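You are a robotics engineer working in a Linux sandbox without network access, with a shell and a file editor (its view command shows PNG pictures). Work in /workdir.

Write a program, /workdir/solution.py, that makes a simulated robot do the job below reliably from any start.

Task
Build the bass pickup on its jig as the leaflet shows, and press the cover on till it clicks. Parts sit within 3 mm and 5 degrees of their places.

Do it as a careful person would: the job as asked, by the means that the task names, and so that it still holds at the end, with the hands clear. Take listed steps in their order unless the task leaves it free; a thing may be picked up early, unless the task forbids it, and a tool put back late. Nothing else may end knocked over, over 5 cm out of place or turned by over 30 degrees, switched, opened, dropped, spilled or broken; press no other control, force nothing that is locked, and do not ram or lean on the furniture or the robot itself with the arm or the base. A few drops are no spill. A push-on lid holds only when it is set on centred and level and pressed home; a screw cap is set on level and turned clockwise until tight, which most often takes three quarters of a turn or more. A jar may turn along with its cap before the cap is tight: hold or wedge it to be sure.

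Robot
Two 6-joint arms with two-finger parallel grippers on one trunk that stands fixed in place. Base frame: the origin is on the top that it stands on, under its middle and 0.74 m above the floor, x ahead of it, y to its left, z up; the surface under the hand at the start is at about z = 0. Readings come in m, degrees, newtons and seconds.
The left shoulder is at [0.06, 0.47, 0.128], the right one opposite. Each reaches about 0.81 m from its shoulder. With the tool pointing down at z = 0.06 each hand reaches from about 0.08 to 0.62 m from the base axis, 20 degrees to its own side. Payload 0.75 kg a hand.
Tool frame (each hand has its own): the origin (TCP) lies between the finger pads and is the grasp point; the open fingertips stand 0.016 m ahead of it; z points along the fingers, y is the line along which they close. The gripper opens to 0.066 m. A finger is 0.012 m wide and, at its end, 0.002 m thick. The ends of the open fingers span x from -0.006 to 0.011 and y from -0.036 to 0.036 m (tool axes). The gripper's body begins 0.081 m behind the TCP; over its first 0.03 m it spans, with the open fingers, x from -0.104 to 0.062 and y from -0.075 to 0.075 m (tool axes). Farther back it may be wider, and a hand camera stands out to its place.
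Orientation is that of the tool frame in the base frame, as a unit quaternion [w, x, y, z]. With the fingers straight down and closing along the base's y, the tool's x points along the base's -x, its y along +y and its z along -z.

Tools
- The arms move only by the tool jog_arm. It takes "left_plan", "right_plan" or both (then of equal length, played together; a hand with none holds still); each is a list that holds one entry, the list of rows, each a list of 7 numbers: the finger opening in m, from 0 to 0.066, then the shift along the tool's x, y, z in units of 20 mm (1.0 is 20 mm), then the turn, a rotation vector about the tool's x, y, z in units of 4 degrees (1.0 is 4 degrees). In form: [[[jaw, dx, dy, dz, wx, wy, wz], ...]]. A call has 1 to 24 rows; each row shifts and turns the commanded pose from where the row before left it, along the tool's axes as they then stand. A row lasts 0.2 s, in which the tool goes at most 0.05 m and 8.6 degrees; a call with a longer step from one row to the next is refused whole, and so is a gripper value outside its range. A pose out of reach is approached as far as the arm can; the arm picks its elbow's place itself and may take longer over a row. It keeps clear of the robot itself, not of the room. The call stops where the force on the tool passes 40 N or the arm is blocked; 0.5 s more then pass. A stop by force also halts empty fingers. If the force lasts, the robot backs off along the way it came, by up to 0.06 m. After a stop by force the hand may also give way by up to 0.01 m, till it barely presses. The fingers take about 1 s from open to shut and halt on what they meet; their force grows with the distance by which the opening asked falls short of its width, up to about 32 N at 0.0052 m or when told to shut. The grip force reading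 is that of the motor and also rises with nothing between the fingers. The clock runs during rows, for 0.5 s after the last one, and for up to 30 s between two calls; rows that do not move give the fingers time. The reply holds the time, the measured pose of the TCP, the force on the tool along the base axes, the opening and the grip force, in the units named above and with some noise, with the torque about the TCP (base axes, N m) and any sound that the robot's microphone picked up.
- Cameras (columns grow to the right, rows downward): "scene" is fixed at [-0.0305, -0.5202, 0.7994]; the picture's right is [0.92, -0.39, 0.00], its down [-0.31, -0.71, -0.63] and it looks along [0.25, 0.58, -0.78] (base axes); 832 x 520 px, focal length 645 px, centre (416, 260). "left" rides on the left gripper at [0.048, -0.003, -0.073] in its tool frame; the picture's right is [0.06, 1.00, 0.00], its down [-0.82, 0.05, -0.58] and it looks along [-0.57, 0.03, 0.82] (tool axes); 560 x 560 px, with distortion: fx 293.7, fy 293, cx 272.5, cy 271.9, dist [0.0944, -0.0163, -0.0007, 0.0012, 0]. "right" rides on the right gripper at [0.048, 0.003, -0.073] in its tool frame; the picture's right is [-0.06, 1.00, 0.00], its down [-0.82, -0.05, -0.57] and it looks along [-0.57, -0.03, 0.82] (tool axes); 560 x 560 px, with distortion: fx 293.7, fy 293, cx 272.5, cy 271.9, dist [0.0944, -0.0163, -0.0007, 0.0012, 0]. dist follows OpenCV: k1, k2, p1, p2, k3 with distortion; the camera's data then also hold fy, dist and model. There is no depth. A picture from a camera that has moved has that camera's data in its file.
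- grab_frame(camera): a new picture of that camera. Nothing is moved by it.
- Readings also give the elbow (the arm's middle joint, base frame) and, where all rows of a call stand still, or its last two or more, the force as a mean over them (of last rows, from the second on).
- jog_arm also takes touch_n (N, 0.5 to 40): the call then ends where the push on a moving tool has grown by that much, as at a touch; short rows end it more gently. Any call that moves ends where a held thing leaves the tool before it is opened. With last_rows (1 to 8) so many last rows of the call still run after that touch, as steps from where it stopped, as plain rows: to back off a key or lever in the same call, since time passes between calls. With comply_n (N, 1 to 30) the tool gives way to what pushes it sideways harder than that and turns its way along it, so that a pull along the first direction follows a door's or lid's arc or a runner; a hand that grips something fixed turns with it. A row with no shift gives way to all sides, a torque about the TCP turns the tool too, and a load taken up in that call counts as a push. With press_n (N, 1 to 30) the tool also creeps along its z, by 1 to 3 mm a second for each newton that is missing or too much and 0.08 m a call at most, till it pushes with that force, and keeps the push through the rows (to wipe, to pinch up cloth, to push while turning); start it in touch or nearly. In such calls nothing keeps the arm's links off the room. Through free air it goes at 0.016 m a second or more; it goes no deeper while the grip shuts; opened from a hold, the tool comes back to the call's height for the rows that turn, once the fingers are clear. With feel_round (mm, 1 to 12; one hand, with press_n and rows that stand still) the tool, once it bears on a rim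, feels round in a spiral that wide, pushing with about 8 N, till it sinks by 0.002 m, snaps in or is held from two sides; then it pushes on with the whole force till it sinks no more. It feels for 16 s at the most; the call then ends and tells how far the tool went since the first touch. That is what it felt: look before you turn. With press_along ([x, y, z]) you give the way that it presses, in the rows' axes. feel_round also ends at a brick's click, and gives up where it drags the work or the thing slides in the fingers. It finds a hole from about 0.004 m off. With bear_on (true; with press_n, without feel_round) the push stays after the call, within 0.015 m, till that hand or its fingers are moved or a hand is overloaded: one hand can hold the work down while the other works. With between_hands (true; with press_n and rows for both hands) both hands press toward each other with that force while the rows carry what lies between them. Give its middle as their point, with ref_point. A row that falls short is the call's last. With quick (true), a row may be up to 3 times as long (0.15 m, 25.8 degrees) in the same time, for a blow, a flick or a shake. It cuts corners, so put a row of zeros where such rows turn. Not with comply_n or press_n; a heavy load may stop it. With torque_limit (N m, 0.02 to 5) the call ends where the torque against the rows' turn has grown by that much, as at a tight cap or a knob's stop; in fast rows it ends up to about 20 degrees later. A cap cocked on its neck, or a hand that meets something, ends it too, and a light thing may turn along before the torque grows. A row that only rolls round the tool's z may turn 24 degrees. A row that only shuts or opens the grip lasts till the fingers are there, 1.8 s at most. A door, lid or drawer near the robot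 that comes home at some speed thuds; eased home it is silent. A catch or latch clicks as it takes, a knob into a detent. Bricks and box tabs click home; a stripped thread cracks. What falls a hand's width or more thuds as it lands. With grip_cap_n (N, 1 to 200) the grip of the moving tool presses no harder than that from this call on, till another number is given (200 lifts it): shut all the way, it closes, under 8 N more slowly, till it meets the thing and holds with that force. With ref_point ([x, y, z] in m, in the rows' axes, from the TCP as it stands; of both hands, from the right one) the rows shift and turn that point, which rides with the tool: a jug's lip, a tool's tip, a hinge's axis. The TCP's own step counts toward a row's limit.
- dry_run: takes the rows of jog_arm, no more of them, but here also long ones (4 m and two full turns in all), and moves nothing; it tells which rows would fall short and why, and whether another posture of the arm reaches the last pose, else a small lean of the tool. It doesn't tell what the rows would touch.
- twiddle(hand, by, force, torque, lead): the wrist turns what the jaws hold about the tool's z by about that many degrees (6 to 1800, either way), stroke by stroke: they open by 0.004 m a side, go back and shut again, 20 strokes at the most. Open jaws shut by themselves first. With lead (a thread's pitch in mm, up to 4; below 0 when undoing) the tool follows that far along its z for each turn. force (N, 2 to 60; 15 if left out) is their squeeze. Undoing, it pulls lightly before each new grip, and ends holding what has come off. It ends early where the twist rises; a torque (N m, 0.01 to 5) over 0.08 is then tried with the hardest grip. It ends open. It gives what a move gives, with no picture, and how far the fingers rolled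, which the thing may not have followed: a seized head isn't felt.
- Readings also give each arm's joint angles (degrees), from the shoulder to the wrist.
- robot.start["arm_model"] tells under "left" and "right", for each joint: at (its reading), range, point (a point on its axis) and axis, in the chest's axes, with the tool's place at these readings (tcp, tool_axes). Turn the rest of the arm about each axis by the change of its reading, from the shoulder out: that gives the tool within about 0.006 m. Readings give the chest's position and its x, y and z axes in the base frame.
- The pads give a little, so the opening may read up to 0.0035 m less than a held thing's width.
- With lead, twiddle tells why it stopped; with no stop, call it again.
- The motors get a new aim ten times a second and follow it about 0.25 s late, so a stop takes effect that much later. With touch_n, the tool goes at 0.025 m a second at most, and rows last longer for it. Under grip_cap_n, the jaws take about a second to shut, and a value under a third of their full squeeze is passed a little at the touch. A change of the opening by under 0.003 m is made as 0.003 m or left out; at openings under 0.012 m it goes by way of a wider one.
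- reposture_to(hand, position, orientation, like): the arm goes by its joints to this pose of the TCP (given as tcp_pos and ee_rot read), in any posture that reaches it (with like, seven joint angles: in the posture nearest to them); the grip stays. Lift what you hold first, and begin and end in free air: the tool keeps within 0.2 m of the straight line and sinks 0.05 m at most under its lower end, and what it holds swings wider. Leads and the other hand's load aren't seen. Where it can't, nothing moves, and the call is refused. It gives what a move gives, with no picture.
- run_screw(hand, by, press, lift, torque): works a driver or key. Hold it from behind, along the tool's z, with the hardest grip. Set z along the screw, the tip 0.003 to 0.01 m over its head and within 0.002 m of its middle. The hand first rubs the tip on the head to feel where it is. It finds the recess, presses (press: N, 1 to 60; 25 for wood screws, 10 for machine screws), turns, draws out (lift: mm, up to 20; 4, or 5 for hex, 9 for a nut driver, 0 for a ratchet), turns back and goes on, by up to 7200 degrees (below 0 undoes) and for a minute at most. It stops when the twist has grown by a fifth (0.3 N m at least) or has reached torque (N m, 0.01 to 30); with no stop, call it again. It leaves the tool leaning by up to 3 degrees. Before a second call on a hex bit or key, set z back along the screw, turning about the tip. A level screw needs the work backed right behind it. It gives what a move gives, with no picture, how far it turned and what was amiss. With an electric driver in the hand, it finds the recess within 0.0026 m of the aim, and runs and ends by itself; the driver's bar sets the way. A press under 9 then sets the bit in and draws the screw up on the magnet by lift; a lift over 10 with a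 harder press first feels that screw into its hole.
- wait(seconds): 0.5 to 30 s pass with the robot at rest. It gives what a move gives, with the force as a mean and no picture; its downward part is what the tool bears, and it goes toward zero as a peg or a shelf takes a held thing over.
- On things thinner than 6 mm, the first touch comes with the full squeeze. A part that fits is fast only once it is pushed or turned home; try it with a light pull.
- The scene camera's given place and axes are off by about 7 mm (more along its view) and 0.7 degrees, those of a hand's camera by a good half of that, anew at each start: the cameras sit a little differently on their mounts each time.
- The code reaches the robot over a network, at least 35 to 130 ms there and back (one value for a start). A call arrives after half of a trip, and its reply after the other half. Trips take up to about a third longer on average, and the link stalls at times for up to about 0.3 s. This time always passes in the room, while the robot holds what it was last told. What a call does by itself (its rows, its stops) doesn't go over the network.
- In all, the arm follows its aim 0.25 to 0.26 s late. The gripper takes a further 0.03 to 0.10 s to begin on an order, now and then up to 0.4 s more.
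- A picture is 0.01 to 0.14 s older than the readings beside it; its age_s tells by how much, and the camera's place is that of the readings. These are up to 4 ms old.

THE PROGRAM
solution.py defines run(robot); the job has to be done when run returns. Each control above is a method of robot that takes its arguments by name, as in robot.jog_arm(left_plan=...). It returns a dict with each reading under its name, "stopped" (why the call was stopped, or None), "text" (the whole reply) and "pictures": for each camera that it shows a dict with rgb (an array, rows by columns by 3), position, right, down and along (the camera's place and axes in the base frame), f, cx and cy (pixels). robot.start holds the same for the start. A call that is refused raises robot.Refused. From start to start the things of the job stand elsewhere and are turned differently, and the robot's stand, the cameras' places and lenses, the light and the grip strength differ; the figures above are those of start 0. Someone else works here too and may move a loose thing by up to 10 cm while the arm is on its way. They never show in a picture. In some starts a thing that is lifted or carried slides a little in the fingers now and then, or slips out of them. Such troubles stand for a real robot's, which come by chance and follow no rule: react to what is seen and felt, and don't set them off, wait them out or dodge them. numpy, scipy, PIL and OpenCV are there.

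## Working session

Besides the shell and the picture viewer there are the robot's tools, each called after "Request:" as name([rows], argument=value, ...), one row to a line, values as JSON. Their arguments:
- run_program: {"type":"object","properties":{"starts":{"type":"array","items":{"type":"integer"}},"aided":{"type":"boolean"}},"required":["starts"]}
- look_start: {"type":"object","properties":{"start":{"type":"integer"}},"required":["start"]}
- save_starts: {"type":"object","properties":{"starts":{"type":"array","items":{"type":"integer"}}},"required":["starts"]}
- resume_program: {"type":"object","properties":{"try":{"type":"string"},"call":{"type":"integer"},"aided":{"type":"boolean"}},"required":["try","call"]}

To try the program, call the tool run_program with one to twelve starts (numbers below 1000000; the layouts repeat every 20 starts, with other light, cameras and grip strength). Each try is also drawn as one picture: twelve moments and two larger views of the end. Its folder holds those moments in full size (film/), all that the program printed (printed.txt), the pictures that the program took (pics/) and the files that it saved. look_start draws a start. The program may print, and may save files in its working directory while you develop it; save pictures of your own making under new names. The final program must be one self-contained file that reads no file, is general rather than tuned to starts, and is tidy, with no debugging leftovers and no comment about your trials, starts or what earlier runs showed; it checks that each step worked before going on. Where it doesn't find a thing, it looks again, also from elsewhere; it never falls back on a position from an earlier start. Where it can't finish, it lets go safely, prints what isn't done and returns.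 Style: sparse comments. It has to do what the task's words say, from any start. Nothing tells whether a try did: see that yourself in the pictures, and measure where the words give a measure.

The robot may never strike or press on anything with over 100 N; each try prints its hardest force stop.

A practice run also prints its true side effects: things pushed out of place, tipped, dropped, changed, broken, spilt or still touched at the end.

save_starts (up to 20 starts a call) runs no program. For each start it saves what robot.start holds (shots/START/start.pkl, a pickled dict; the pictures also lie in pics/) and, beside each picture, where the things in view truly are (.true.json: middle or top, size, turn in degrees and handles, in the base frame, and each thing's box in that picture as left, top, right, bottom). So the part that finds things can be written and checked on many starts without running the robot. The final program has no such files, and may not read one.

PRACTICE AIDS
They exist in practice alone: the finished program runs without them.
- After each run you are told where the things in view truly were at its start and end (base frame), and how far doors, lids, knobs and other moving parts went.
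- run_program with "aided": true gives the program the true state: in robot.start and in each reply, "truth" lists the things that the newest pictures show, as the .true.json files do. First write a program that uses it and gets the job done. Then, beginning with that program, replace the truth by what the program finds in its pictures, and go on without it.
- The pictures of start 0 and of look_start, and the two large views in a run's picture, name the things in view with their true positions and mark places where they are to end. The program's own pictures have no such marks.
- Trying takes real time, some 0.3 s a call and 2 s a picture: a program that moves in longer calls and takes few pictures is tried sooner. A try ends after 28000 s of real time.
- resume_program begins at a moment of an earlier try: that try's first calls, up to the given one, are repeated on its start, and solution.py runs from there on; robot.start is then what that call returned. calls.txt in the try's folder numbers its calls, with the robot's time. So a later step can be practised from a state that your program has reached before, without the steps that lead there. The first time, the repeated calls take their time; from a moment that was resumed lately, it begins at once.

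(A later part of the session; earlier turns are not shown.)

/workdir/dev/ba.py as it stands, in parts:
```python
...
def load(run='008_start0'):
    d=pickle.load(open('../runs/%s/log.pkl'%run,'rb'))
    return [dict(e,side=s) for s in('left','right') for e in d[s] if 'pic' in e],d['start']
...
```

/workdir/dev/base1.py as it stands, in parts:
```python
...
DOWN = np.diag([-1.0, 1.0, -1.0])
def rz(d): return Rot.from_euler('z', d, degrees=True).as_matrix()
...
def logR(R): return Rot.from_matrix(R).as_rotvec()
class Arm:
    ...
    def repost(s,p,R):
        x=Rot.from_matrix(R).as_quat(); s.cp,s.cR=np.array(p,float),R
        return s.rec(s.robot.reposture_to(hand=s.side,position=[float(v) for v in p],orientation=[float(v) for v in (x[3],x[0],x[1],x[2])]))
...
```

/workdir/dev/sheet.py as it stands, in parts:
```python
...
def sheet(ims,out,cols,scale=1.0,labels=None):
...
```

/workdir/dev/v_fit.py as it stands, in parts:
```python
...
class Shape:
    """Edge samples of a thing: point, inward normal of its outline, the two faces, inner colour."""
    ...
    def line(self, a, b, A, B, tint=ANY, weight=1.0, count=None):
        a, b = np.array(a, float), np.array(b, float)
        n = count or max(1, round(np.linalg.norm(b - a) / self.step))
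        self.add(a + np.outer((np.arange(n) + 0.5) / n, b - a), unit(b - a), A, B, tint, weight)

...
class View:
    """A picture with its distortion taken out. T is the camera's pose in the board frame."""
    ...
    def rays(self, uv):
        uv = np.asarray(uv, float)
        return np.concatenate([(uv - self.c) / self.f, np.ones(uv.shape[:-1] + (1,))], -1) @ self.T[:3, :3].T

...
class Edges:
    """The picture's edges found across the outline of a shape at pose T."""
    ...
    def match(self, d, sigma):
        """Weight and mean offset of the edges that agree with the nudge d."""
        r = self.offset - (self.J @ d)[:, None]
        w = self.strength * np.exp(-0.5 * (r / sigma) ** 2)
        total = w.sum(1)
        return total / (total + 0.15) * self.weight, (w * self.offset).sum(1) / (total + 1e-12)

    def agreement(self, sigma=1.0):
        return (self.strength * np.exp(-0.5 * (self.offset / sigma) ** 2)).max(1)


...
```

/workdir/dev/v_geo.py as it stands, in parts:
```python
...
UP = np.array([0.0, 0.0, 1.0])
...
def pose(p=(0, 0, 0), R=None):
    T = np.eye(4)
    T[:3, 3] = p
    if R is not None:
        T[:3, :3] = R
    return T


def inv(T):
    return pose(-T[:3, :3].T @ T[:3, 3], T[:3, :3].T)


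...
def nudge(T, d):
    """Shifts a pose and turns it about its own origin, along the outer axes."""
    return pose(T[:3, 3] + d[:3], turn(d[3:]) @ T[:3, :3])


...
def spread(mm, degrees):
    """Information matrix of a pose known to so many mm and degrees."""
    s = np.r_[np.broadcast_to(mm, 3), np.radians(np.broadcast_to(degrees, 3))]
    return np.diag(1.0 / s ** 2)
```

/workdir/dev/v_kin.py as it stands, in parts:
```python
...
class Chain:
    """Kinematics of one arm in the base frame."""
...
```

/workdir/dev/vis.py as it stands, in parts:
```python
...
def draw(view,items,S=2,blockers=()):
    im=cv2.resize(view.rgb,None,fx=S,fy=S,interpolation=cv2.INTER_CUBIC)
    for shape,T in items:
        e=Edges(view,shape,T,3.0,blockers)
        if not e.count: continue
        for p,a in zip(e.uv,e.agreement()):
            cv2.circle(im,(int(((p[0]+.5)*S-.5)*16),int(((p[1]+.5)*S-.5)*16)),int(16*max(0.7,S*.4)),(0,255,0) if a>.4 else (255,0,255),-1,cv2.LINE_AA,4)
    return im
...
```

```bash
cd /workdir/dev; cat > g8.py <<'E'
from ba import *
from v_kin import *
E,start=load()
def mk(pic,st,side):
    v=View(pic); v.T=inv(Chain(st,side).tool)@View(st['pictures'][side]).read; v.T[:3,3]=(47.8,-2.85 if side=='left' else 2.85,-73); return v
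def fingers(w,x1,x2,z,x3,y3,y4,x5,y5):
    S=Shape(1.0)
    for s in(-1,1):
        y=s*w/2
        P1,P2,P3,P4,P5=np.array([(x1,y,z),(x2,y,z),(x3,y+s*y3,-50),(x1,y+s*y4,z),(x5,y+s*y5,-25)])
        def ln(a,b,n,t0=.1,t1=.9):
            a,b=a+(b-a)*t0,a+(b-a)*t1
            if s<0: a,b=b,a
            S.line(a,b,-UP,-UP,LIGHT,count=n)
        ln(P1,P2,10,.15,.85); ln(P2,P3,25,.03,1); ln(P5,P4,20,0,.95)
    return S
par=dict(x1=13.4,x2=3.6,z=12.5,x3=-8,y3=1.5,y4=1,x5=25,y5=15)
G=[];M=[]
for side,ids in(('left',range(0,6)),('right',range(33,39))):
    for i in ids: G.append((mk(E[i]['pic'],start,side),E[i]['r'][side+'_grip_width']*1000,len(M)))
    M.append(G[-1][0].T.copy())
v=G[2][0]
print(v.T)
sheet([draw(g[0],[(fingers(g[1],**par),pose())],1) for g in (G[0],G[4],G[6],G[10])],'a.png',2)
def tri(a,b,w,v):
    r=v.rays(np.array([a,b])/1.35+[0,130]); c=v.T[:3,3]
    t=np.linalg.lstsq(np.c_[-r[0],r[1]],[0,w,0],rcond=None)[0]; return c+r[0]*t[0],c+r[1]*t[1]
print(tri((295,100),(469,111),40,v),tri((172,548),(570,548),40,v))
E
python g8.py
```

```text
[[  0.06  -0.82  -0.57  47.8 ]
 [  1.     0.05   0.03  -2.85]
 [  0.    -0.58   0.82 -73.  ]
 [  0.     0.     0.     1.  ]]
(array([ 11.97, -17.4 ,  12.66]), array([11.74, 22.6 , 12.57])) (array([ -4.25, -19.  , -61.36]), array([ -4.12,  20.99, -60.8 ]))
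```

View /workdir/dev/a.png

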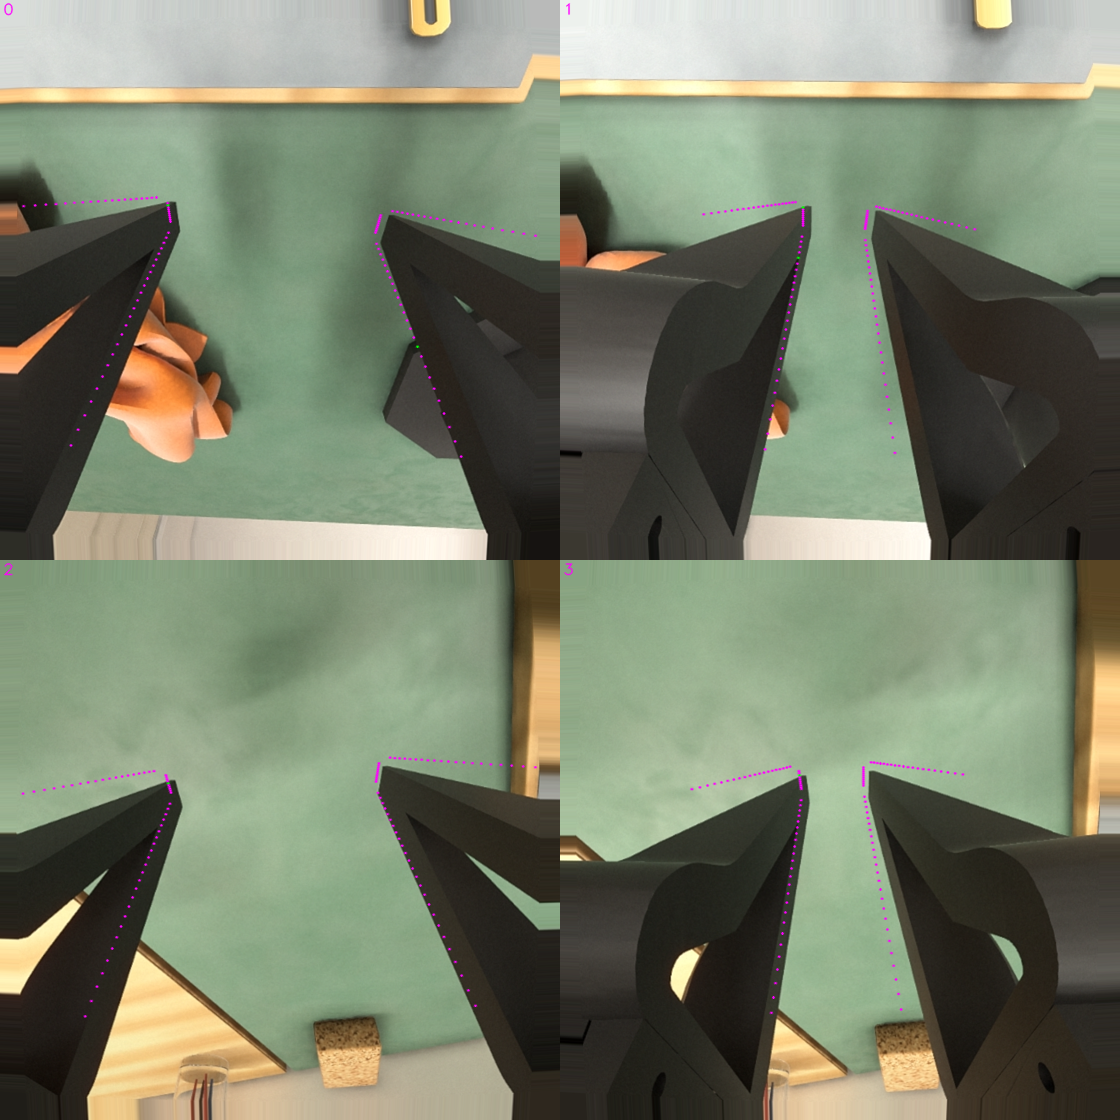

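```bash
cd /workdir/dev; sed -i '/^v=G\[2\]/,$d' g8.py; cat >> g8.py <<'E'
par.update(x1=12,x2=2,x3=-3,x5=19,y5=14,z=12.6,dy=0,dw=0)
_f=fingers
def fingers(w,dy,dw,**k): return _f(w+dw,**k)
M0=[m.copy() for m in M]
def solve(reach,names):
    n=6*len(M)+len(names); rows=[]
    for v,w,k in G:
        v.T=M[k]; S=fingers(w,**par); e=Edges(v,S,pose(),reach)
        if not e.count: continue
        sel=[np.argmin(np.abs(S.data[:,:3]-p).sum(1)) for p in e.local]; g=e.J[:,:3]
        cols=[-g,-np.cross(e.local-v.T[:3,3],g)]+[(((fingers(w,**dict(par,**{m:par[m]+1e-4})).data-S.data)[sel,:3]/1e-4)*g).sum(1)[:,None] for m in names]
        e.J=np.hstack(cols); rows.append((e,np.r_[6*k+np.arange(6),6*len(M)+np.arange(len(names))]))
    x=np.zeros(n)
    for sg in np.geomspace(reach*.6,max(.6,reach*.2),6):
        H=np.eye(n)*.1; b=np.zeros(n)
        for k in range(len(M)): P=spread(2.5,.4); H[6*k:6*k+6,6*k:6*k+6]=P; b[6*k:6*k+6]=P@gap(M0[k],M[k])
        for e,idx in rows:
            w,o=e.match(x[idx],sg); Jw=e.J*(w/(2*sg**2))[:,None]; H[np.ix_(idx,idx)]+=Jw.T@e.J; b[idx]+=Jw.T@o
        x=np.linalg.solve(H,b)
    for k in range(len(M)): M[k]=nudge(M[k],x[6*k:6*k+6])
    for j,m in enumerate(names): par[m]+=x[6*len(M)+j]
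names=['x1','x2','z','x3','y3','y4','x5','y5']
for r in(20,14,8,5,3,3): solve(r,['x3','y3','x5','y5','y4'])
for r in(3,3): solve(r,['x3','y3','x5','y5','y4','x2','dw'])
print({k:round(float(v),2) for k,v in par.items()})
for s in range(1,20):
    st=pickle.load(open('../shots/%d/start.pkl'%s,'rb'))
    for side in('left','right'):
        v=mk(st['pictures'][side],st,side); M0.append(v.T.copy())
        f=fit(v,fingers(66,**par),pose(),spread(3,.4),22); v.T=inv(f.T)@v.T
        G.append((v,66,len(M))); M.append(v.T.copy())
for r in(3,3,3): solve(r,names+['dw'])
print({k:round(float(v),2) for k,v in par.items()})
D=np.array([gap(a,b) for a,b in zip(M,M0)])*[1,1,1,57,57,57]
print(D[:6],np.median(D[::2],0),np.median(D[1::2],0),D.std(0))
print(np.array([Edges(v,fingers(w,**par),pose(),3).agreement().mean() for v,w,k in G]))
sheet([draw(g[0],[(fingers(g[1],**par),pose())],1)[150:] for g in (G[0],G[4],G[6],G[10],G[15],G[22])],'a.png',3)
E
python g8.py
```

```text
{'x1': 12.0, 'x2': 2.66, 'z': 12.6, 'x3': -9.5, 'y3': 7.63, 'y4': -6.99, 'x5': 19.21, 'y5': 17.34, 'dy': 0.0, 'dw': 0.44}
{'x1': 13.78, 'x2': 4.43, 'z': 12.24, 'x3': -8.1, 'y3': 7.84, 'y4': -6.14, 'x5': 21.03, 'y5': 16.29, 'dy': 0.0, 'dw': 0.2}
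[[ 0.05  0.14  4.42  0.07 -0.1   0.23]
 [ 2.06  2.8  -1.02 -0.08  0.21  0.12]
 [ 0.96  2.13  3.36  0.28  0.18  0.1 ]
 [ 2.03  3.08 -1.73  0.07 -0.01 -0.33]
 [-2.76 -1.45  1.06  0.09 -0.12  0.04]
 [-0.9   3.68 -0.75 -0.19  0.22 -0.06]] [-0.08 -0.76  0.74 -0.02  0.02  0.08] [ 0.06  0.42 -0.2  -0.11  0.   -0.06] [2.25 2.48 3.8  0.24 0.19 0.26]
[0.06 0.08 0.06 0.06 0.06 0.05 0.05 0.04 0.04 0.04 0.05 0.05 0.11 0.1  0.09 0.09 0.11 0.16 0.08 0.15 0.07 0.09 0.17 0.07 0.11 0.11 0.16 0.12 0.05 0.22 0.07 0.19 0.1  0.18 0.05 0.11 0.13 0.17 0.09
 0.13 0.12 0.19 0.13 0.17 0.15 0.15 0.09 0.11 0.13 0.14]
```

View /workdir/dev/a.png

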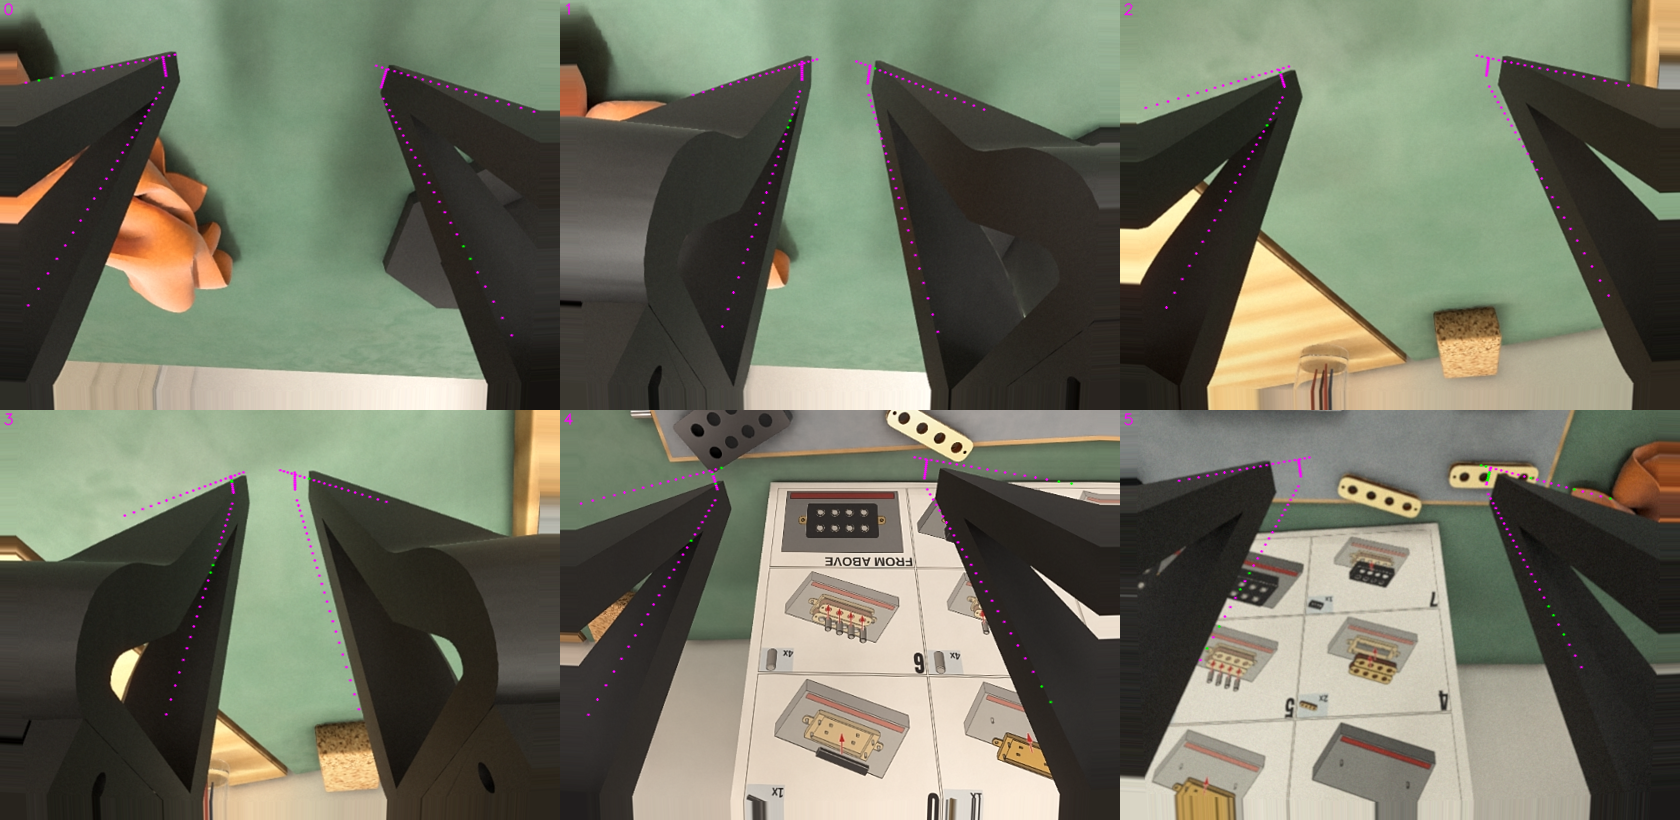

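```bash
cd /workdir/dev; sed -i 's/-UP,-UP,LIGHT,count/-UP,-UP,DARK,count/' g8.py; python g8.py
```

```text
{'x1': 12.0, 'x2': 2.03, 'z': 12.6, 'x3': -20.78, 'y3': 6.4, 'y4': 1.77, 'x5': 19.43, 'y5': 18.56, 'dy': 0.0, 'dw': -0.16}
{'x1': 8.72, 'x2': -1.13, 'z': 15.96, 'x3': -25.06, 'y3': 6.71, 'y4': 1.99, 'x5': 16.94, 'y5': 19.96, 'dy': 0.0, 'dw': -0.15}
[[-3.06 -2.64  3.55  0.03 -0.08 -0.19]
 [-0.81 -1.43  1.98  0.01  0.1   0.59]
 [-2.23 -3.35 -1.18  0.07  0.06 -0.29]
 [-0.56 -2.28 -6.56  0.18 -0.37  0.34]
 [ 2.29  0.43 -0.2  -0.3   0.21  0.02]
 [-1.77  0.35  6.04  0.01 -0.19  0.17]] [-1.53  0.54  1.95 -0.05  0.05 -0.11] [ 1.73 -0.25 -2.19  0.04 -0.03  0.13] [2.82 1.81 4.26 0.23 0.21 0.3 ]
[0.94 0.96 0.99 0.97 0.98 0.99 0.99 0.99 0.99 0.99 0.98 0.97 0.98 0.98 0.93 0.98 0.99 0.96 0.98 0.99 0.97 0.98 0.94 0.96 0.73 0.99 0.65 0.93 0.99 0.99 0.99 0.47 0.95 0.92 0.95 0.96 0.85 0.97 0.99
 0.92 0.87 0.89 0.98 0.99 0.89 0.92 0.98 0.94 0.44 0.98]
```

View /workdir/dev/a.png

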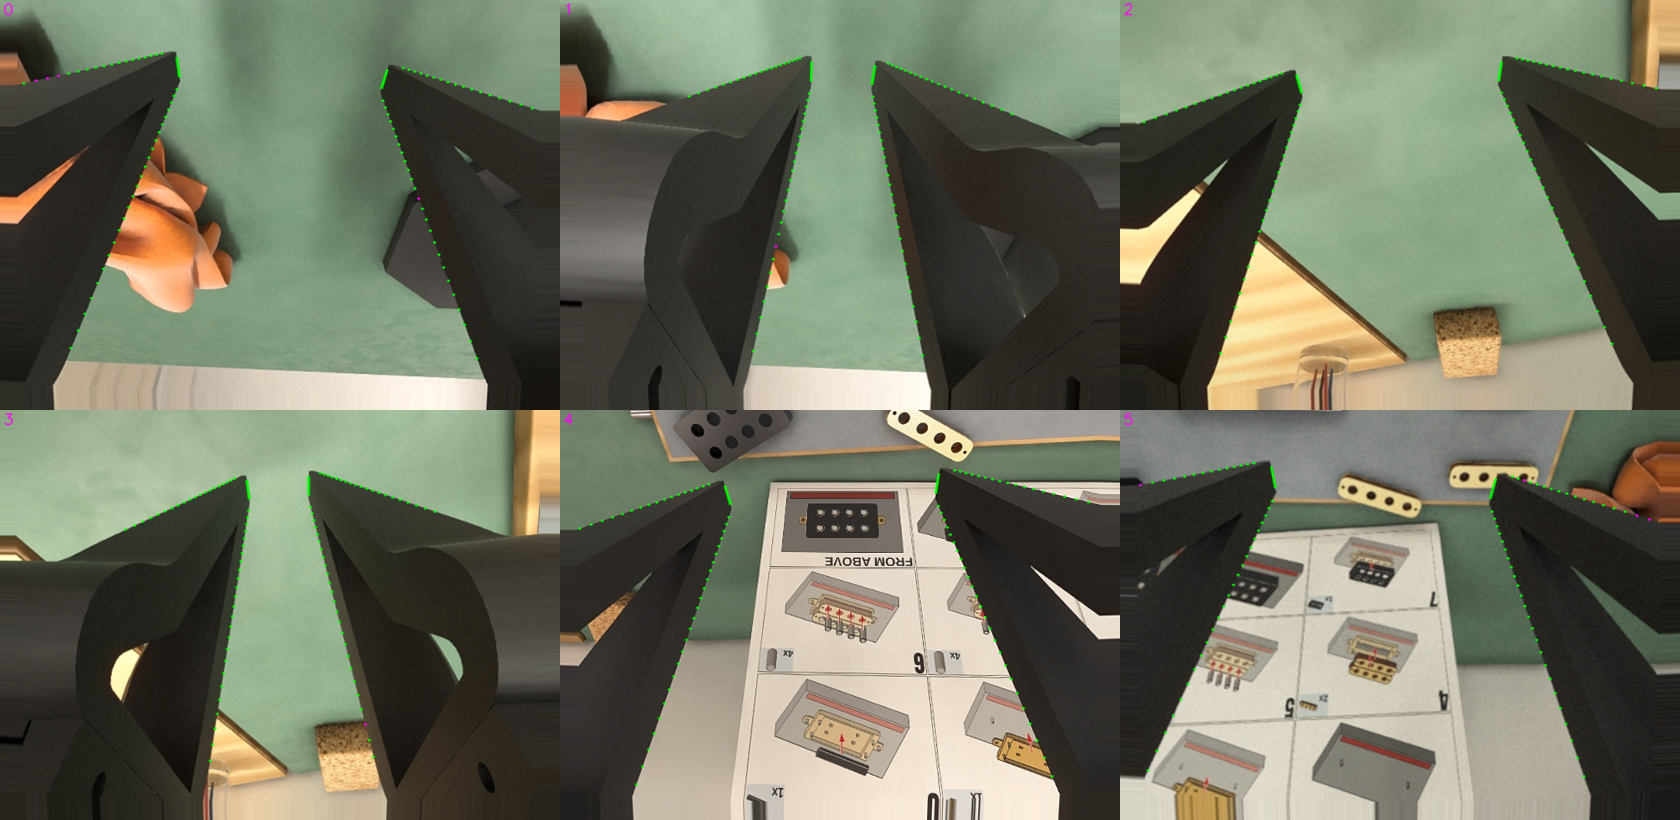

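```bash
cd /workdir
for r in runs/00[2-8]*; do echo $r; wc -l $r/printed.txt; done; grep -h -i "short" runs/*/printed.txt | cut -c1-420 | awk 'NR%9==1' | head -14
python - <<'E'
import json,numpy as np
for s in range(20):
    t=json.load(open('shots/%d/pics/000_scene.true.json'%s))['things']
    print(s,[ (x['centre'][:2]) for x in t if x['name']=='pickup jig'],end='; ')
E
```

```text
runs/002_start0
44 runs/002_start0/printed.txt
runs/003_start0
161 runs/003_start0/printed.txt
runs/004_start0
24 runs/004_start0/printed.txt
runs/005_start0
0 runs/005_start0/printed.txt
runs/006_start0
0 runs/006_start0/printed.txt
runs/007_start0
665 runs/007_start0/printed.txt
runs/008_start0
0 runs/008_start0/printed.txt
0.005 -0.195 -90 0.2 right hand would fall short: row 2, 3 (row 2: the arm would meet the robot's body; short by 0.118 m and 0.0 degrees; no clear posture reaches the last pose from here)
0.045 -0.244 0 0.2 right hand would fall short: row 2, 3 (row 2: the arm would meet the robot's body; short by 0.068 m and 0.0 degrees; no clear posture reaches the last pose from here; it does with the tool turned by [0.0, 30.0, 1.0] degrees about the base axes)
0.071 -0.108 90 0.2 right hand would fall short: row 2, 3 (row 2: the arm would meet the robot's body; short by 0.081 m and 0.0 degrees; no clear posture reaches the last pose from here; it does with the tool turned by [0.0, 30.0, 1.0] degrees about the base axes)
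0.081 -0.058 179 0.3 right hand would fall short: row 2, 3 (row 2: the arm would meet the robot's body; short by 0.092 m and 0.0 degrees; no clear posture reaches the last pose from here; it does with the tool turned by [1.0, 30.0, 1.0] degrees about the base axes)
0.127 0.004 -45 0.2 right hand would fall short: row 2, 3 (row 2: the arm would meet the robot's body; short by 0.068 m and 0.0 degrees; no clear posture reaches the last pose from here; it does with the tool turned by [0.0, 15.0, 0.0] degrees about the base axes)
0.11 -0.336 135 0.3 right hand would fall short: row 3 (row 3: the arm would meet the robot's body; short by 0.053 m and 0.0 degrees; no clear posture reaches the last pose from here; it does with the tool turned by [-21.0, 21.0, 0.0] degrees about the base axes)
0 [[0.251, 0.005]]; 1 [[0.251, 0.005]]; 2 [[0.251, 0.005]]; 3 [[0.251, 0.005]]; 4 [[0.251, 0.005]]; 5 []; 6 [[0.251, -0.095]]; 7 [[0.251, 0.005]]; 8 [[0.201, 0.005]]; 9 []; 10 []; 11 [[0.201, -0.095]]; 12 [[0.201, -0.095]]; 13 [[0.151, 0.005]]; 14 []; 15 [[0.201, -0.045]]; 16 [[0.251, 0.005]]; 17 [[0.201, -0.045]]; 18 [[0.251, 0.005]]; 19 [[0.251, 0.005]]; 
```

```bash
cd /workdir; head -30 runs/007_start0/printed.txt | cut -c1-200; python - <<'E'
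import json,numpy as np,glob
for s in range(20):
    T={}
    for f in glob.glob('shots/%d/pics/*.true.json'%s):
        for x in json.load(open(f))['things']: T[(x['name'],tuple(x['centre']))]=x
    b=[x for x in T.values() if 'board' in x['name']][0]['centre']
    print(s,'jig',round(b[0]*1000-25),round(b[1]*1000),'| coils',[(round(x['centre'][0]*1000),round(x['centre'][1]*1000),x['yaw']) for x in T.values() if 'coil' in x['name']],'cover',[(round(x['centre'][0]*1000),round(x['centre'][1]*1000),x['yaw'],x['tilt']) for x in T.values() if 'cover' in x['name']],'minx pole',min([round(x['centre'][0]*1000) for x in T.values() if 'pole' in x['name']] or [0]))
E
```

```text
0.005 -0.195 -90 0.2 right hand would fall short: row 2, 3 (row 2: the arm would meet the robot's body; short by 0.118 m and 0.0 degrees; no clear posture reaches the last pose from here)
0.005 -0.195 -45 0.2 right hand would fall short: row 2, 3 (row 2: the arm would meet the robot's body; short by 0.117 m and 0.0 degrees; no clear posture reaches the last pose from here)
0.005 -0.195 0 0.3 right hand would fall short: row 2, 3 (row 2: the arm would meet the robot's body; short by 0.116 m and 0.0 degrees; no clear posture reaches the last pose from here)
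0.005 -0.195 45 0.2 right hand would fall short: row 2, 3 (row 2: the arm would meet the robot's body; short by 0.117 m and 0.0 degrees; no clear posture reaches the last pose from here)
0.005 -0.195 90 0.3 right hand would fall short: row 2, 3 (row 2: the arm would meet the robot's body; short by 0.118 m and 0.0 degrees; no clear posture reaches the last pose from here)
0.005 -0.195 135 0.2 right hand would fall short: row 2, 3 (row 2: the arm would meet the robot's body; short by 0.118 m and 0.0 degrees; no clear posture reaches the last pose from here)
0.005 -0.195 179 0.3 right hand would fall short: row 2, 3 (row 2: the arm would meet the robot's body; short by 0.118 m and 0.0 degrees; no clear posture reaches the last pose from here)
0.045 -0.244 -90 0.2 right hand would fall short: row 2, 3 (row 2: the arm would meet the robot's body; short by 0.069 m and 0.0 degrees; no clear posture reaches the last pose from here; it does with
0.045 -0.244 -45 0.2 right hand would fall short: row 2, 3 (row 2: the arm would meet the robot's body; short by 0.069 m and 0.0 degrees; no clear posture reaches the last pose from here; it does with
0.045 -0.244 0 0.2 right hand would fall short: row 2, 3 (row 2: the arm would meet the robot's body; short by 0.068 m and 0.0 degrees; no clear posture reaches the last pose from here; it does with t
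0.045 -0.244 45 0.2 right hand would fall short: row 2, 3 (row 2: the arm would meet the robot's body; short by 0.069 m and 0.0 degrees; no clear posture reaches the last pose from here; it does with 
0.045 -0.244 90 0.2 right hand would fall short: row 2, 3 (row 2: the arm would meet the robot's body; short by 0.069 m and 0.0 degrees; no clear posture reaches the last pose from here; it does with 
0.045 -0.244 135 0.2 right hand would fall short: row 2, 3 (row 2: the arm would meet the robot's body; short by 0.068 m and 0.0 degrees; no clear posture reaches the last pose from here; it does with
0.045 -0.244 179 0.3 right hand would fall short: row 2, 3 (row 2: the arm would meet the robot's body; short by 0.068 m and 0.0 degrees; no clear posture reaches the last pose from here; it does with
0.071 -0.108 -90 0.2 right hand would fall short: row 2, 3 (row 2: the arm would meet the robot's body; short by 0.081 m and 0.0 degrees; no clear posture reaches the last pose from here; it does with
0.071 -0.108 -45 0.2 right hand would fall short: row 2, 3 (row 2: the arm would meet the robot's body; short by 0.08 m and 0.0 degrees; no clear posture reaches the last pose from here; it does with 
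0.071 -0.108 0 0.2 right hand would fall short: row 2, 3 (row 2: the arm would meet the robot's body; short by 0.078 m and 0.0 degrees; no clear posture reaches the last pose from here; it does with t
0.071 -0.108 45 0.5 right hand would fall short: row 2, 3 (row 2: the arm would meet the robot's body; short by 0.08 m and 0.0 degrees; no clear posture reaches the last pose from here; it does with t
0.071 -0.108 90 0.2 right hand would fall short: row 2, 3 (row 2: the arm would meet the robot's body; short by 0.081 m and 0.0 degrees; no clear posture reaches the last pose from here; it does with 
0.071 -0.108 135 0.2 right hand would fall short: row 2, 3 (row 2: the arm would meet the robot's body; short by 0.081 m and 0.0 degrees; no clear posture reaches the last pose from here; it does with
0.071 -0.108 179 0.3 right hand would fall short: row 2, 3 (row 2: the arm would meet the robot's body; short by 0.082 m and 0.0 degrees; no clear posture reaches the last pose from here; it does with
0.081 -0.058 -90 0.3 right hand would fall short: row 2, 3 (row 2: the arm would meet the robot's body; short by 0.092 m and 0.0 degrees; no clear posture reaches the last pose from here; it does with
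0.081 -0.058 -45 0.2 right hand would fall short: row 2, 3 (row 2: the arm would meet the robot's body; short by 0.092 m and 0.0 degrees; no clear posture reaches the last pose from here; it does with
0.081 -0.058 0 0.2 right hand would fall short: row 2, 3 (row 2: the arm would meet the robot's body; short by 0.09 m and 0.0 degrees; no clear posture reaches the last pose from here; it does with th
0.081 -0.058 45 0.2 right hand would fall short: row 2, 3 (row 2: the arm would meet the robot's body; short by 0.092 m and 0.0 degrees; no clear posture reaches the last pose from here; it does with 
0.081 -0.058 90 0.2 right hand would fall short: row 2, 3 (row 2: the arm would meet the robot's body; short by 0.092 m and 0.0 degrees; no clear posture reaches the last pose from here; it does with 
0.081 -0.058 135 0.3 right hand would fall short: row 2, 3 (row 2: the arm would meet the robot's body; short by 0.092 m and 0.0 degrees; no clear posture reaches the last pose from here; it does with
0.081 -0.058 179 0.3 right hand would fall short: row 2, 3 (row 2: the arm would meet the robot's body; short by 0.092 m and 0.0 degrees; no clear posture reaches the last pose from here; it does with
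0.046 -0.291 -90 0.2 right hand would fall short: row 2, 3 (row 2: the arm would meet the robot's body; short by 0.062 m and 0.0 degrees; no clear posture reaches the last pose from here; it does with
0.046 -0.291 -45 0.2 right hand would fall short: row 2, 3 (row 2: the arm would meet the robot's body; short by 0.061 m and 0.0 degrees; no clear posture reaches the last pose from here; it does with
0 jig 251 5 | coils [(376, -58, 179.0), (378, 72, 77.0)] cover [(345, -233, -2.0, 0)] minx pole 122
1 jig 251 5 | coils [(378, -69, 56.0), (318, 115, -163.0)] cover [(364, -201, -36.0, 0)] minx pole 128
2 jig 251 5 | coils [(361, 208, -55.0), (372, -22, -120.0)] cover [(354, -196, 117.0, 0)] minx pole 111
3 jig 251 5 | coils [(339, 136, 127.0), (376, 11, -63.0)] cover [(328, -228, 179.0, 0)] minx pole 115
4 jig 251 5 | coils [(483, 268, -146.0), (413, 92, 92.0)] cover [(340, -248, -34.0, 0)] minx pole 121Traceback (most recent call last):
  File "<stdin>", line 6, in <module>
IndexError: list index out of range
```

```bash
cd /workdir; awk 'NR>60 && NR%22==0' runs/007_start0/printed.txt | cut -c1-150; tail -30 runs/007_start0/printed.txt | cut -c1-160;  cat runs/004_start0/printed.txt | cut -c1-200 | head -24; python - <<'E'
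import json,numpy as np,glob
for s in range(5,20):
    T={}
    for f in glob.glob('shots/%d/pics/*.true.json'%s):
        for x in json.load(open(f))['things']: T[(x['name'],tuple(x['centre']))]=x
    c=lambda n:[(round(x['centre'][0]*1000),round(x['centre'][1]*1000),round(x['yaw']),x['tilt']) for x in T.values() if n in x['name']]
    print(s,'jig',c('jig') or c('board') or c('plate'),'| coils',c('coil'),'cover',c('cover'),'minx pole',min([p[0] for p in c('pole')] or [0]))
E
```

```text
.
.
.
.
.
.
.
.
.
.
.
.
.
.
.
.
.
.
.
.
.
.
.
.
.
.
.
.
.
.
.
.
.
.
.
.
.
.
.
.
.
.
.
.
.
.
.
.
.
.
.
.
.
.
.
.
.

time: 5.8
left_tcp_pos: [0.2518, 0.2972, 0.2005]
left_ee_rot: [-0.001, 0.0, 1.0, -0.001]
left_force:
Traceback (most recent call last):
  File "solution.py", line 86, in run
    R.qpath([qt+D*x for x in a])
    ~~~~~~~^^^^^^^^^^^^^^^^^^^^^
  File "solution.py", line 58, in qpath
    def qpath(s,qs,**k): return s.path([s.K.fk(q)[:2] for q in qs],**k)
                                ~~~~~~^^^^^^^^^^^^^^^^^^^^^^^^^^^^^^^^^
  File "solution.py", line 50, in path
    r=s.rec(s.robot.jog_arm(**{s.side + '_plan': [rows[i:i+24]]}, **k))
            ~~~~~~~~~~~~~~~^^^^^^^^^^^^^^^^^^^^^^^^^^^^^^^^^^^^^^^^^^^
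Refused: row 2 steps farther than a row can; nothing moved
5 jig [(156, 160, -90, 0)] | coils [(304, 170, -90, 0), (317, 59, -91, 0)] cover [(169, -344, -13, 15)] minx pole 98
6 jig [(251, -95, -90, 0)] | coils [(354, 120, -90, 0), (378, 11, -108, 0)] cover [(351, -272, 38, 0)] minx pole 117
7 jig [(251, 5, -90, 0)] | coils [(387, 261, 40, 0), (367, -148, 117, 0)] cover [(314, -295, 127, 11)] minx pole 107
8 jig [(201, 5, -90, 0)] | coils [(299, 22, 43, 0), (315, -106, -5, 0)] cover [(279, -226, -26, 0)] minx pole 71
9 jig [(106, 160, -90, 0)] | coils [(211, 71, 170, 0), (282, -48, 108, 0)] cover [(232, -339, 54, 12)] minx pole 5
10 jig [(206, 210, -90, 0)] | coils [(404, 159, -90, 0), (336, -134, -168, 0)] cover [(270, -289, -6, 18)] minx pole 129
11 jig [(201, -95, -90, 0)] | coils [(295, -47, 132, 0), (295, 34, 14, 0)] cover [(281, -275, -90, 0)] minx pole 56
12 jig [(201, -95, -90, 0)] | coils [(281, -146, -75, 0), (314, -3, -90, 0)] cover [(283, -362, -178, 0)] minx pole 87
13 jig [(151, 5, -90, 0)] | coils [(285, 250, 171, 0), (281, -1, 138, 0)] cover [(46, -291, -176, 11)] minx pole 73
14 jig [(156, 160, -90, 0)] | coils [(329, 182, -159, 0), (320, -180, 175, 0)] cover [(268, -303, -72, 0)] minx pole 74
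15 jig [(201, -45, -90, 0)] | coils [(322, 208, -23, 0), (319, -38, -118, 0)] cover [(281, -225, -90, 0)] minx pole 74
16 jig [(251, 5, -90, 0)] | coils [(374, -117, 17, 0), (374, 105, -78, 0)] cover [(316, -297, 125, 10)] minx pole 115
17 jig [(201, -45, -90, 0)] | coils [(308, -88, 16, 0), (336, -13, -146, 0)] cover [(291, -233, 16, 0)] minx pole 64
18 jig [(251, 5, -90, 0)] | coils [(389, 208, -45, 0), (360, -68, 37, 0)] cover [(331, -175, -90, 0)] minx pole 124
19 jig [(251, 5, -90, 0)] | coils [(375, 239, -73, 0), (370, -39, 18, 0)] cover [(380, -195, -3, 0)] minx pole 106
```

```bash
cd /workdir; grep -v '^\.\?$' runs/007_start0/printed.txt | tail -n +43 | cut -c1-130 | head -40; cat runs/002_start0/printed.txt | cut -c1-250 | tail -12
```

```text
0.11 -0.336 -90 0.1 every row is in reach
0.11 -0.336 -45 0.2 right hand would fall short: row 3 (row 3: the arm would meet the robot's body; short by 0.05 m and 0.0 degree
0.11 -0.336 0 0.1 right hand would fall short: row 3 (row 3: the arm would meet the robot's body; short by 0.07 m and 0.0 degrees;
0.11 -0.336 45 0.1 right hand would fall short: row 3 (row 3: the arm would meet the robot's body; short by 0.028 m and 0.0 degree
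0.11 -0.336 90 0.3 every row is in reach
0.11 -0.336 135 0.3 right hand would fall short: row 3 (row 3: the arm would meet the robot's body; short by 0.053 m and 0.0 degre
0.11 -0.336 179 0.2 right hand would fall short: row 3 (row 3: the arm would meet the robot's body; short by 0.06 m and 0.0 degree
0.154 -0.288 -90 0.1 every row is in reach
0.154 -0.288 -45 0.1 every row is in reach
0.154 -0.288 0 0.1 every row is in reach
0.154 -0.288 45 0.1 every row is in reach
0.154 -0.288 90 0.1 every row is in reach
0.154 -0.288 135 0.1 every row is in reach
0.154 -0.288 179 0.1 every row is in reach
0.223 -0.357 -90 0.1 every row is in reach
0.223 -0.357 -45 0.1 every row is in reach
0.223 -0.357 0 0.1 every row is in reach
0.223 -0.357 45 0.1 every row is in reach
0.223 -0.357 90 0.1 every row is in reach
0.223 -0.357 135 0.2 every row is in reach
0.223 -0.357 179 0.1 every row is in reach
{'stopped': None, 'text': 'every row is in reach', 'every row is in reach': '', 'pictures': {}}
right go [0.38 0.12 0.2 ] err mm [  3.1 -84.5   2.5] deg [-0.08 -0.27 -0.14] None t 10.4 dt 0.5 F [-1.2, -2.8, -0.8]
right go [0.34 0.12 0.12] err mm [ 40.  -80.2  75.8] deg [-0.11  0.09 -0.03] None t 11.2 dt 0.4 F [-0.7, -2.8, 0.3]
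right go [0.34 0.02 0.12] err mm [-1.7  5.1 -8.2] deg [-1.    0.45  0.21] None t 12.6 dt 0.6 F [3.6, 9.6, 0.0]
right go [ 0.34 -0.1   0.12] err mm [ 0.4 -3.5 -0.5] deg [ 0.92 -0.38  0.13] None t 14.3 dt 0.8 F [2.3, 5.7, -0.3]
right go [0.25 0.   0.08] err mm [ 2.1 -4.1  4.5] deg [ 0.34 -1.03 -0.34] None t 15.9 dt 0.9 F [-2.8, -6.4, -1.1]
right go [ 0.25 -0.2   0.15] err mm [-0.8  6.4  0.7] deg [0.23 0.46 0.23] None t 18.0 dt 1.0 F [2.0, 3.2, 1.3]
left go [0.206 0.21  0.12 ] err mm [ 1.2 -0.1  3.9] deg [-0.34 -0.23  0.23] None t 19.5 dt 0.8 F [0.6, -0.8, 1.7]
left go [0.206 0.21  0.07 ] err mm [-0.5 -1.2  2.1] deg [ 0.   -0.11  0.23] None t 20.5 dt 0.5 F [0.8, 0.5, 1.5]
left go [0.28 0.21 0.06] err mm [-1.6  3.4 -4.3] deg [ 0.57  0.34 -0.11] None t 21.8 dt 0.6 F [-2.5, 3.3, -0.6]
left go [0.36 0.07 0.07] err mm [ 0.3  0.8 -3. ] deg [ 0.23  0.23 -0.11] None t 23.6 dt 0.8 F [-4.5, 5.0, -1.1]
right go [ 0.345 -0.233  0.07 ] err mm [-2.3 -2.  -1.2] deg [0.23 0.46 0.  ] None t 25.2 dt 0.7 F [-2.8, -2.2, -0.1]
right go [ 0.14 -0.2   0.07] err mm [ 3.7  1.4 -0.9] deg [-0.34 -0.23  0.34] None t 27.2 dt 0.9 F [1.3, 4.1, 0.3]
```

```bash
cd /workdir; cat dev/base1.py > solution.py; cat >> solution.py <<'E'
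def main(robot,L,R):
    for A,s in((R,-1),(L,1)):
        A.repost([0.25,s*0.3,0.15],DOWN)
    def dry(A,p,Rr):
        rows=[];cp,cR=A.cp,A.cR
        for pp in (np.array([max(p[0],0.22),p[1],0.15]),np.array([max(p[0],0.22),p[1],p[2]]),p):
            rows.append([0.066,*map(float,cR.T@(pp-cp)/0.02),*map(float,np.degrees(logR(cR.T@Rr))/4)]); cp,cR=pp,Rr
        return robot.dry_run(**{A.side+'_plan':[rows]})['text']
    for A,s in((R,-1),(L,1)):
      for z,yaw in (((0.04,0),(0.04,90),(0.04,-90),(0.1,90)) if s<0 else ((0.04,90),)):
        out=[]
        for r in (0.2,0.25,0.3,0.36,0.42,0.48,0.54):
            lo,hi=55,105
            for k in range(7):
                a=(lo+hi)/2; p=np.array([0.06+r*np.cos(np.radians(a)),s*(0.47-r*np.sin(np.radians(a))),z])
                if 'every' in dry(A,p,rz(yaw)@DOWN): lo=a
                else: hi=a
            out.append(round(lo,1))
        print(A.side,z,yaw,out)
    print(sorted(robot.grab_frame(camera='left')))
E
```

```text
(no output)
```

Request:
run_program(starts=[0])

```text
start 0: the program ran to its end; ended at 16 s after 248 calls; force stops 0; side effects: none; picture: runs/009_start0/film.png
truly, at the start (base frame, m): pickup baseplate middle [0.206, 0.21, 0.027], turned -90.0 degrees; bar magnet middle [0.281, 0.21, 0.023], turned -90.0 degrees; pickup coil middle [0.376, -0.058, 0.019], turned 179.0 degrees; pickup coil middle [0.378, 0.072, 0.019], turned 77.0 degrees; pole piece middle [0.122, -0.152, 0.01], turned -111.0 degrees; pole piece middle [0.163, -0.157, 0.023], turned 128.0 degrees; pole piece middle [0.268, 0.121, 0.023], turned -24.0 degrees; pole piece middle [0.151, -0.263, 0.01], turned 145.0 degrees; pole piece middle [0.141, 0.128, 0.01], turned -85.0 degrees; pole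 piece middle [0.137, -0.205, 0.01], turned -171.0 degrees; pole piece middle [0.277, -0.137, 0.023], turned 17.0 degrees; pole piece middle [0.144, -0.237, 0.01], turned 33.0 degrees; pickup cover middle [0.345, -0.233, 0.023], turned -2.0 degrees; pickup jig middle [0.251, 0.005, 0.026], turned -90.0 degrees; pickup work board middle [0.276, 0.005, 0.011], turned -90.0 degrees; bass pickup leaflet middle [0.537, 0.02, 0.133], turned -89.0 degrees
truly, at the end (base frame, m): pickup baseplate middle [0.206, 0.21, 0.027], turned -90.0 degrees; bar magnet middle [0.281, 0.21, 0.023], turned -90.0 degrees; pickup coil middle [0.376, -0.058, 0.019], turned 179.0 degrees; pickup coil middle [0.378, 0.072, 0.019], turned 77.0 degrees; pole piece middle [0.122, -0.152, 0.01], turned -111.0 degrees; pole piece middle [0.163, -0.157, 0.023], turned 128.0 degrees; pole piece middle [0.268, 0.121, 0.023], turned -24.0 degrees; pole piece middle [0.151, -0.263, 0.01], turned 145.0 degrees; pole piece middle [0.141, 0.128, 0.01], turned -85.0 degrees; pole piece middle [0.137, -0.205, 0.01], turned -171.0 degrees; pole piece middle [0.277, -0.137, 0.023], turned 17.0 degrees; pole piece middle [0.144, -0.237, 0.01], turned 33.0 degrees; pickup cover middle [0.345, -0.233, 0.023], turned -2.0 degrees; flannel middle [0.365, 0.433, 0.02], its own corners [[0.36, 0.536, 0.001], [0.299, 0.426, 0.002], [0.37, 0.309, 0.014], [0.435, 0.53, 0.001]], 30% lying open; pickup jig middle [0.251, 0.005, 0.026], turned -90.0 degrees; pickup work board middle [0.276, 0.005, 0.011], turned -90.0 degrees
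right 0.04 0 [77.3, 77.3, 77.3, 76.9, 77.3, 76.9, 76.9]
right 0.04 90 [76.5, 76.5, 76.5, 76.9, 76.9, 76.9, 76.9]
right 0.04 -90 [76.5, 76.5, 76.5, 76.9, 76.9, 76.9, 76.9]
right 0.1 90 [77.3, 76.9, 77.3, 77.3, 77.3, 76.9, 76.9]
left 0.04 90 [76.9, 76.9, 76.5, 76.9, 76.9, 76.9, 76.9]
['pictures', 'stopped', 'taken', 'text']
```

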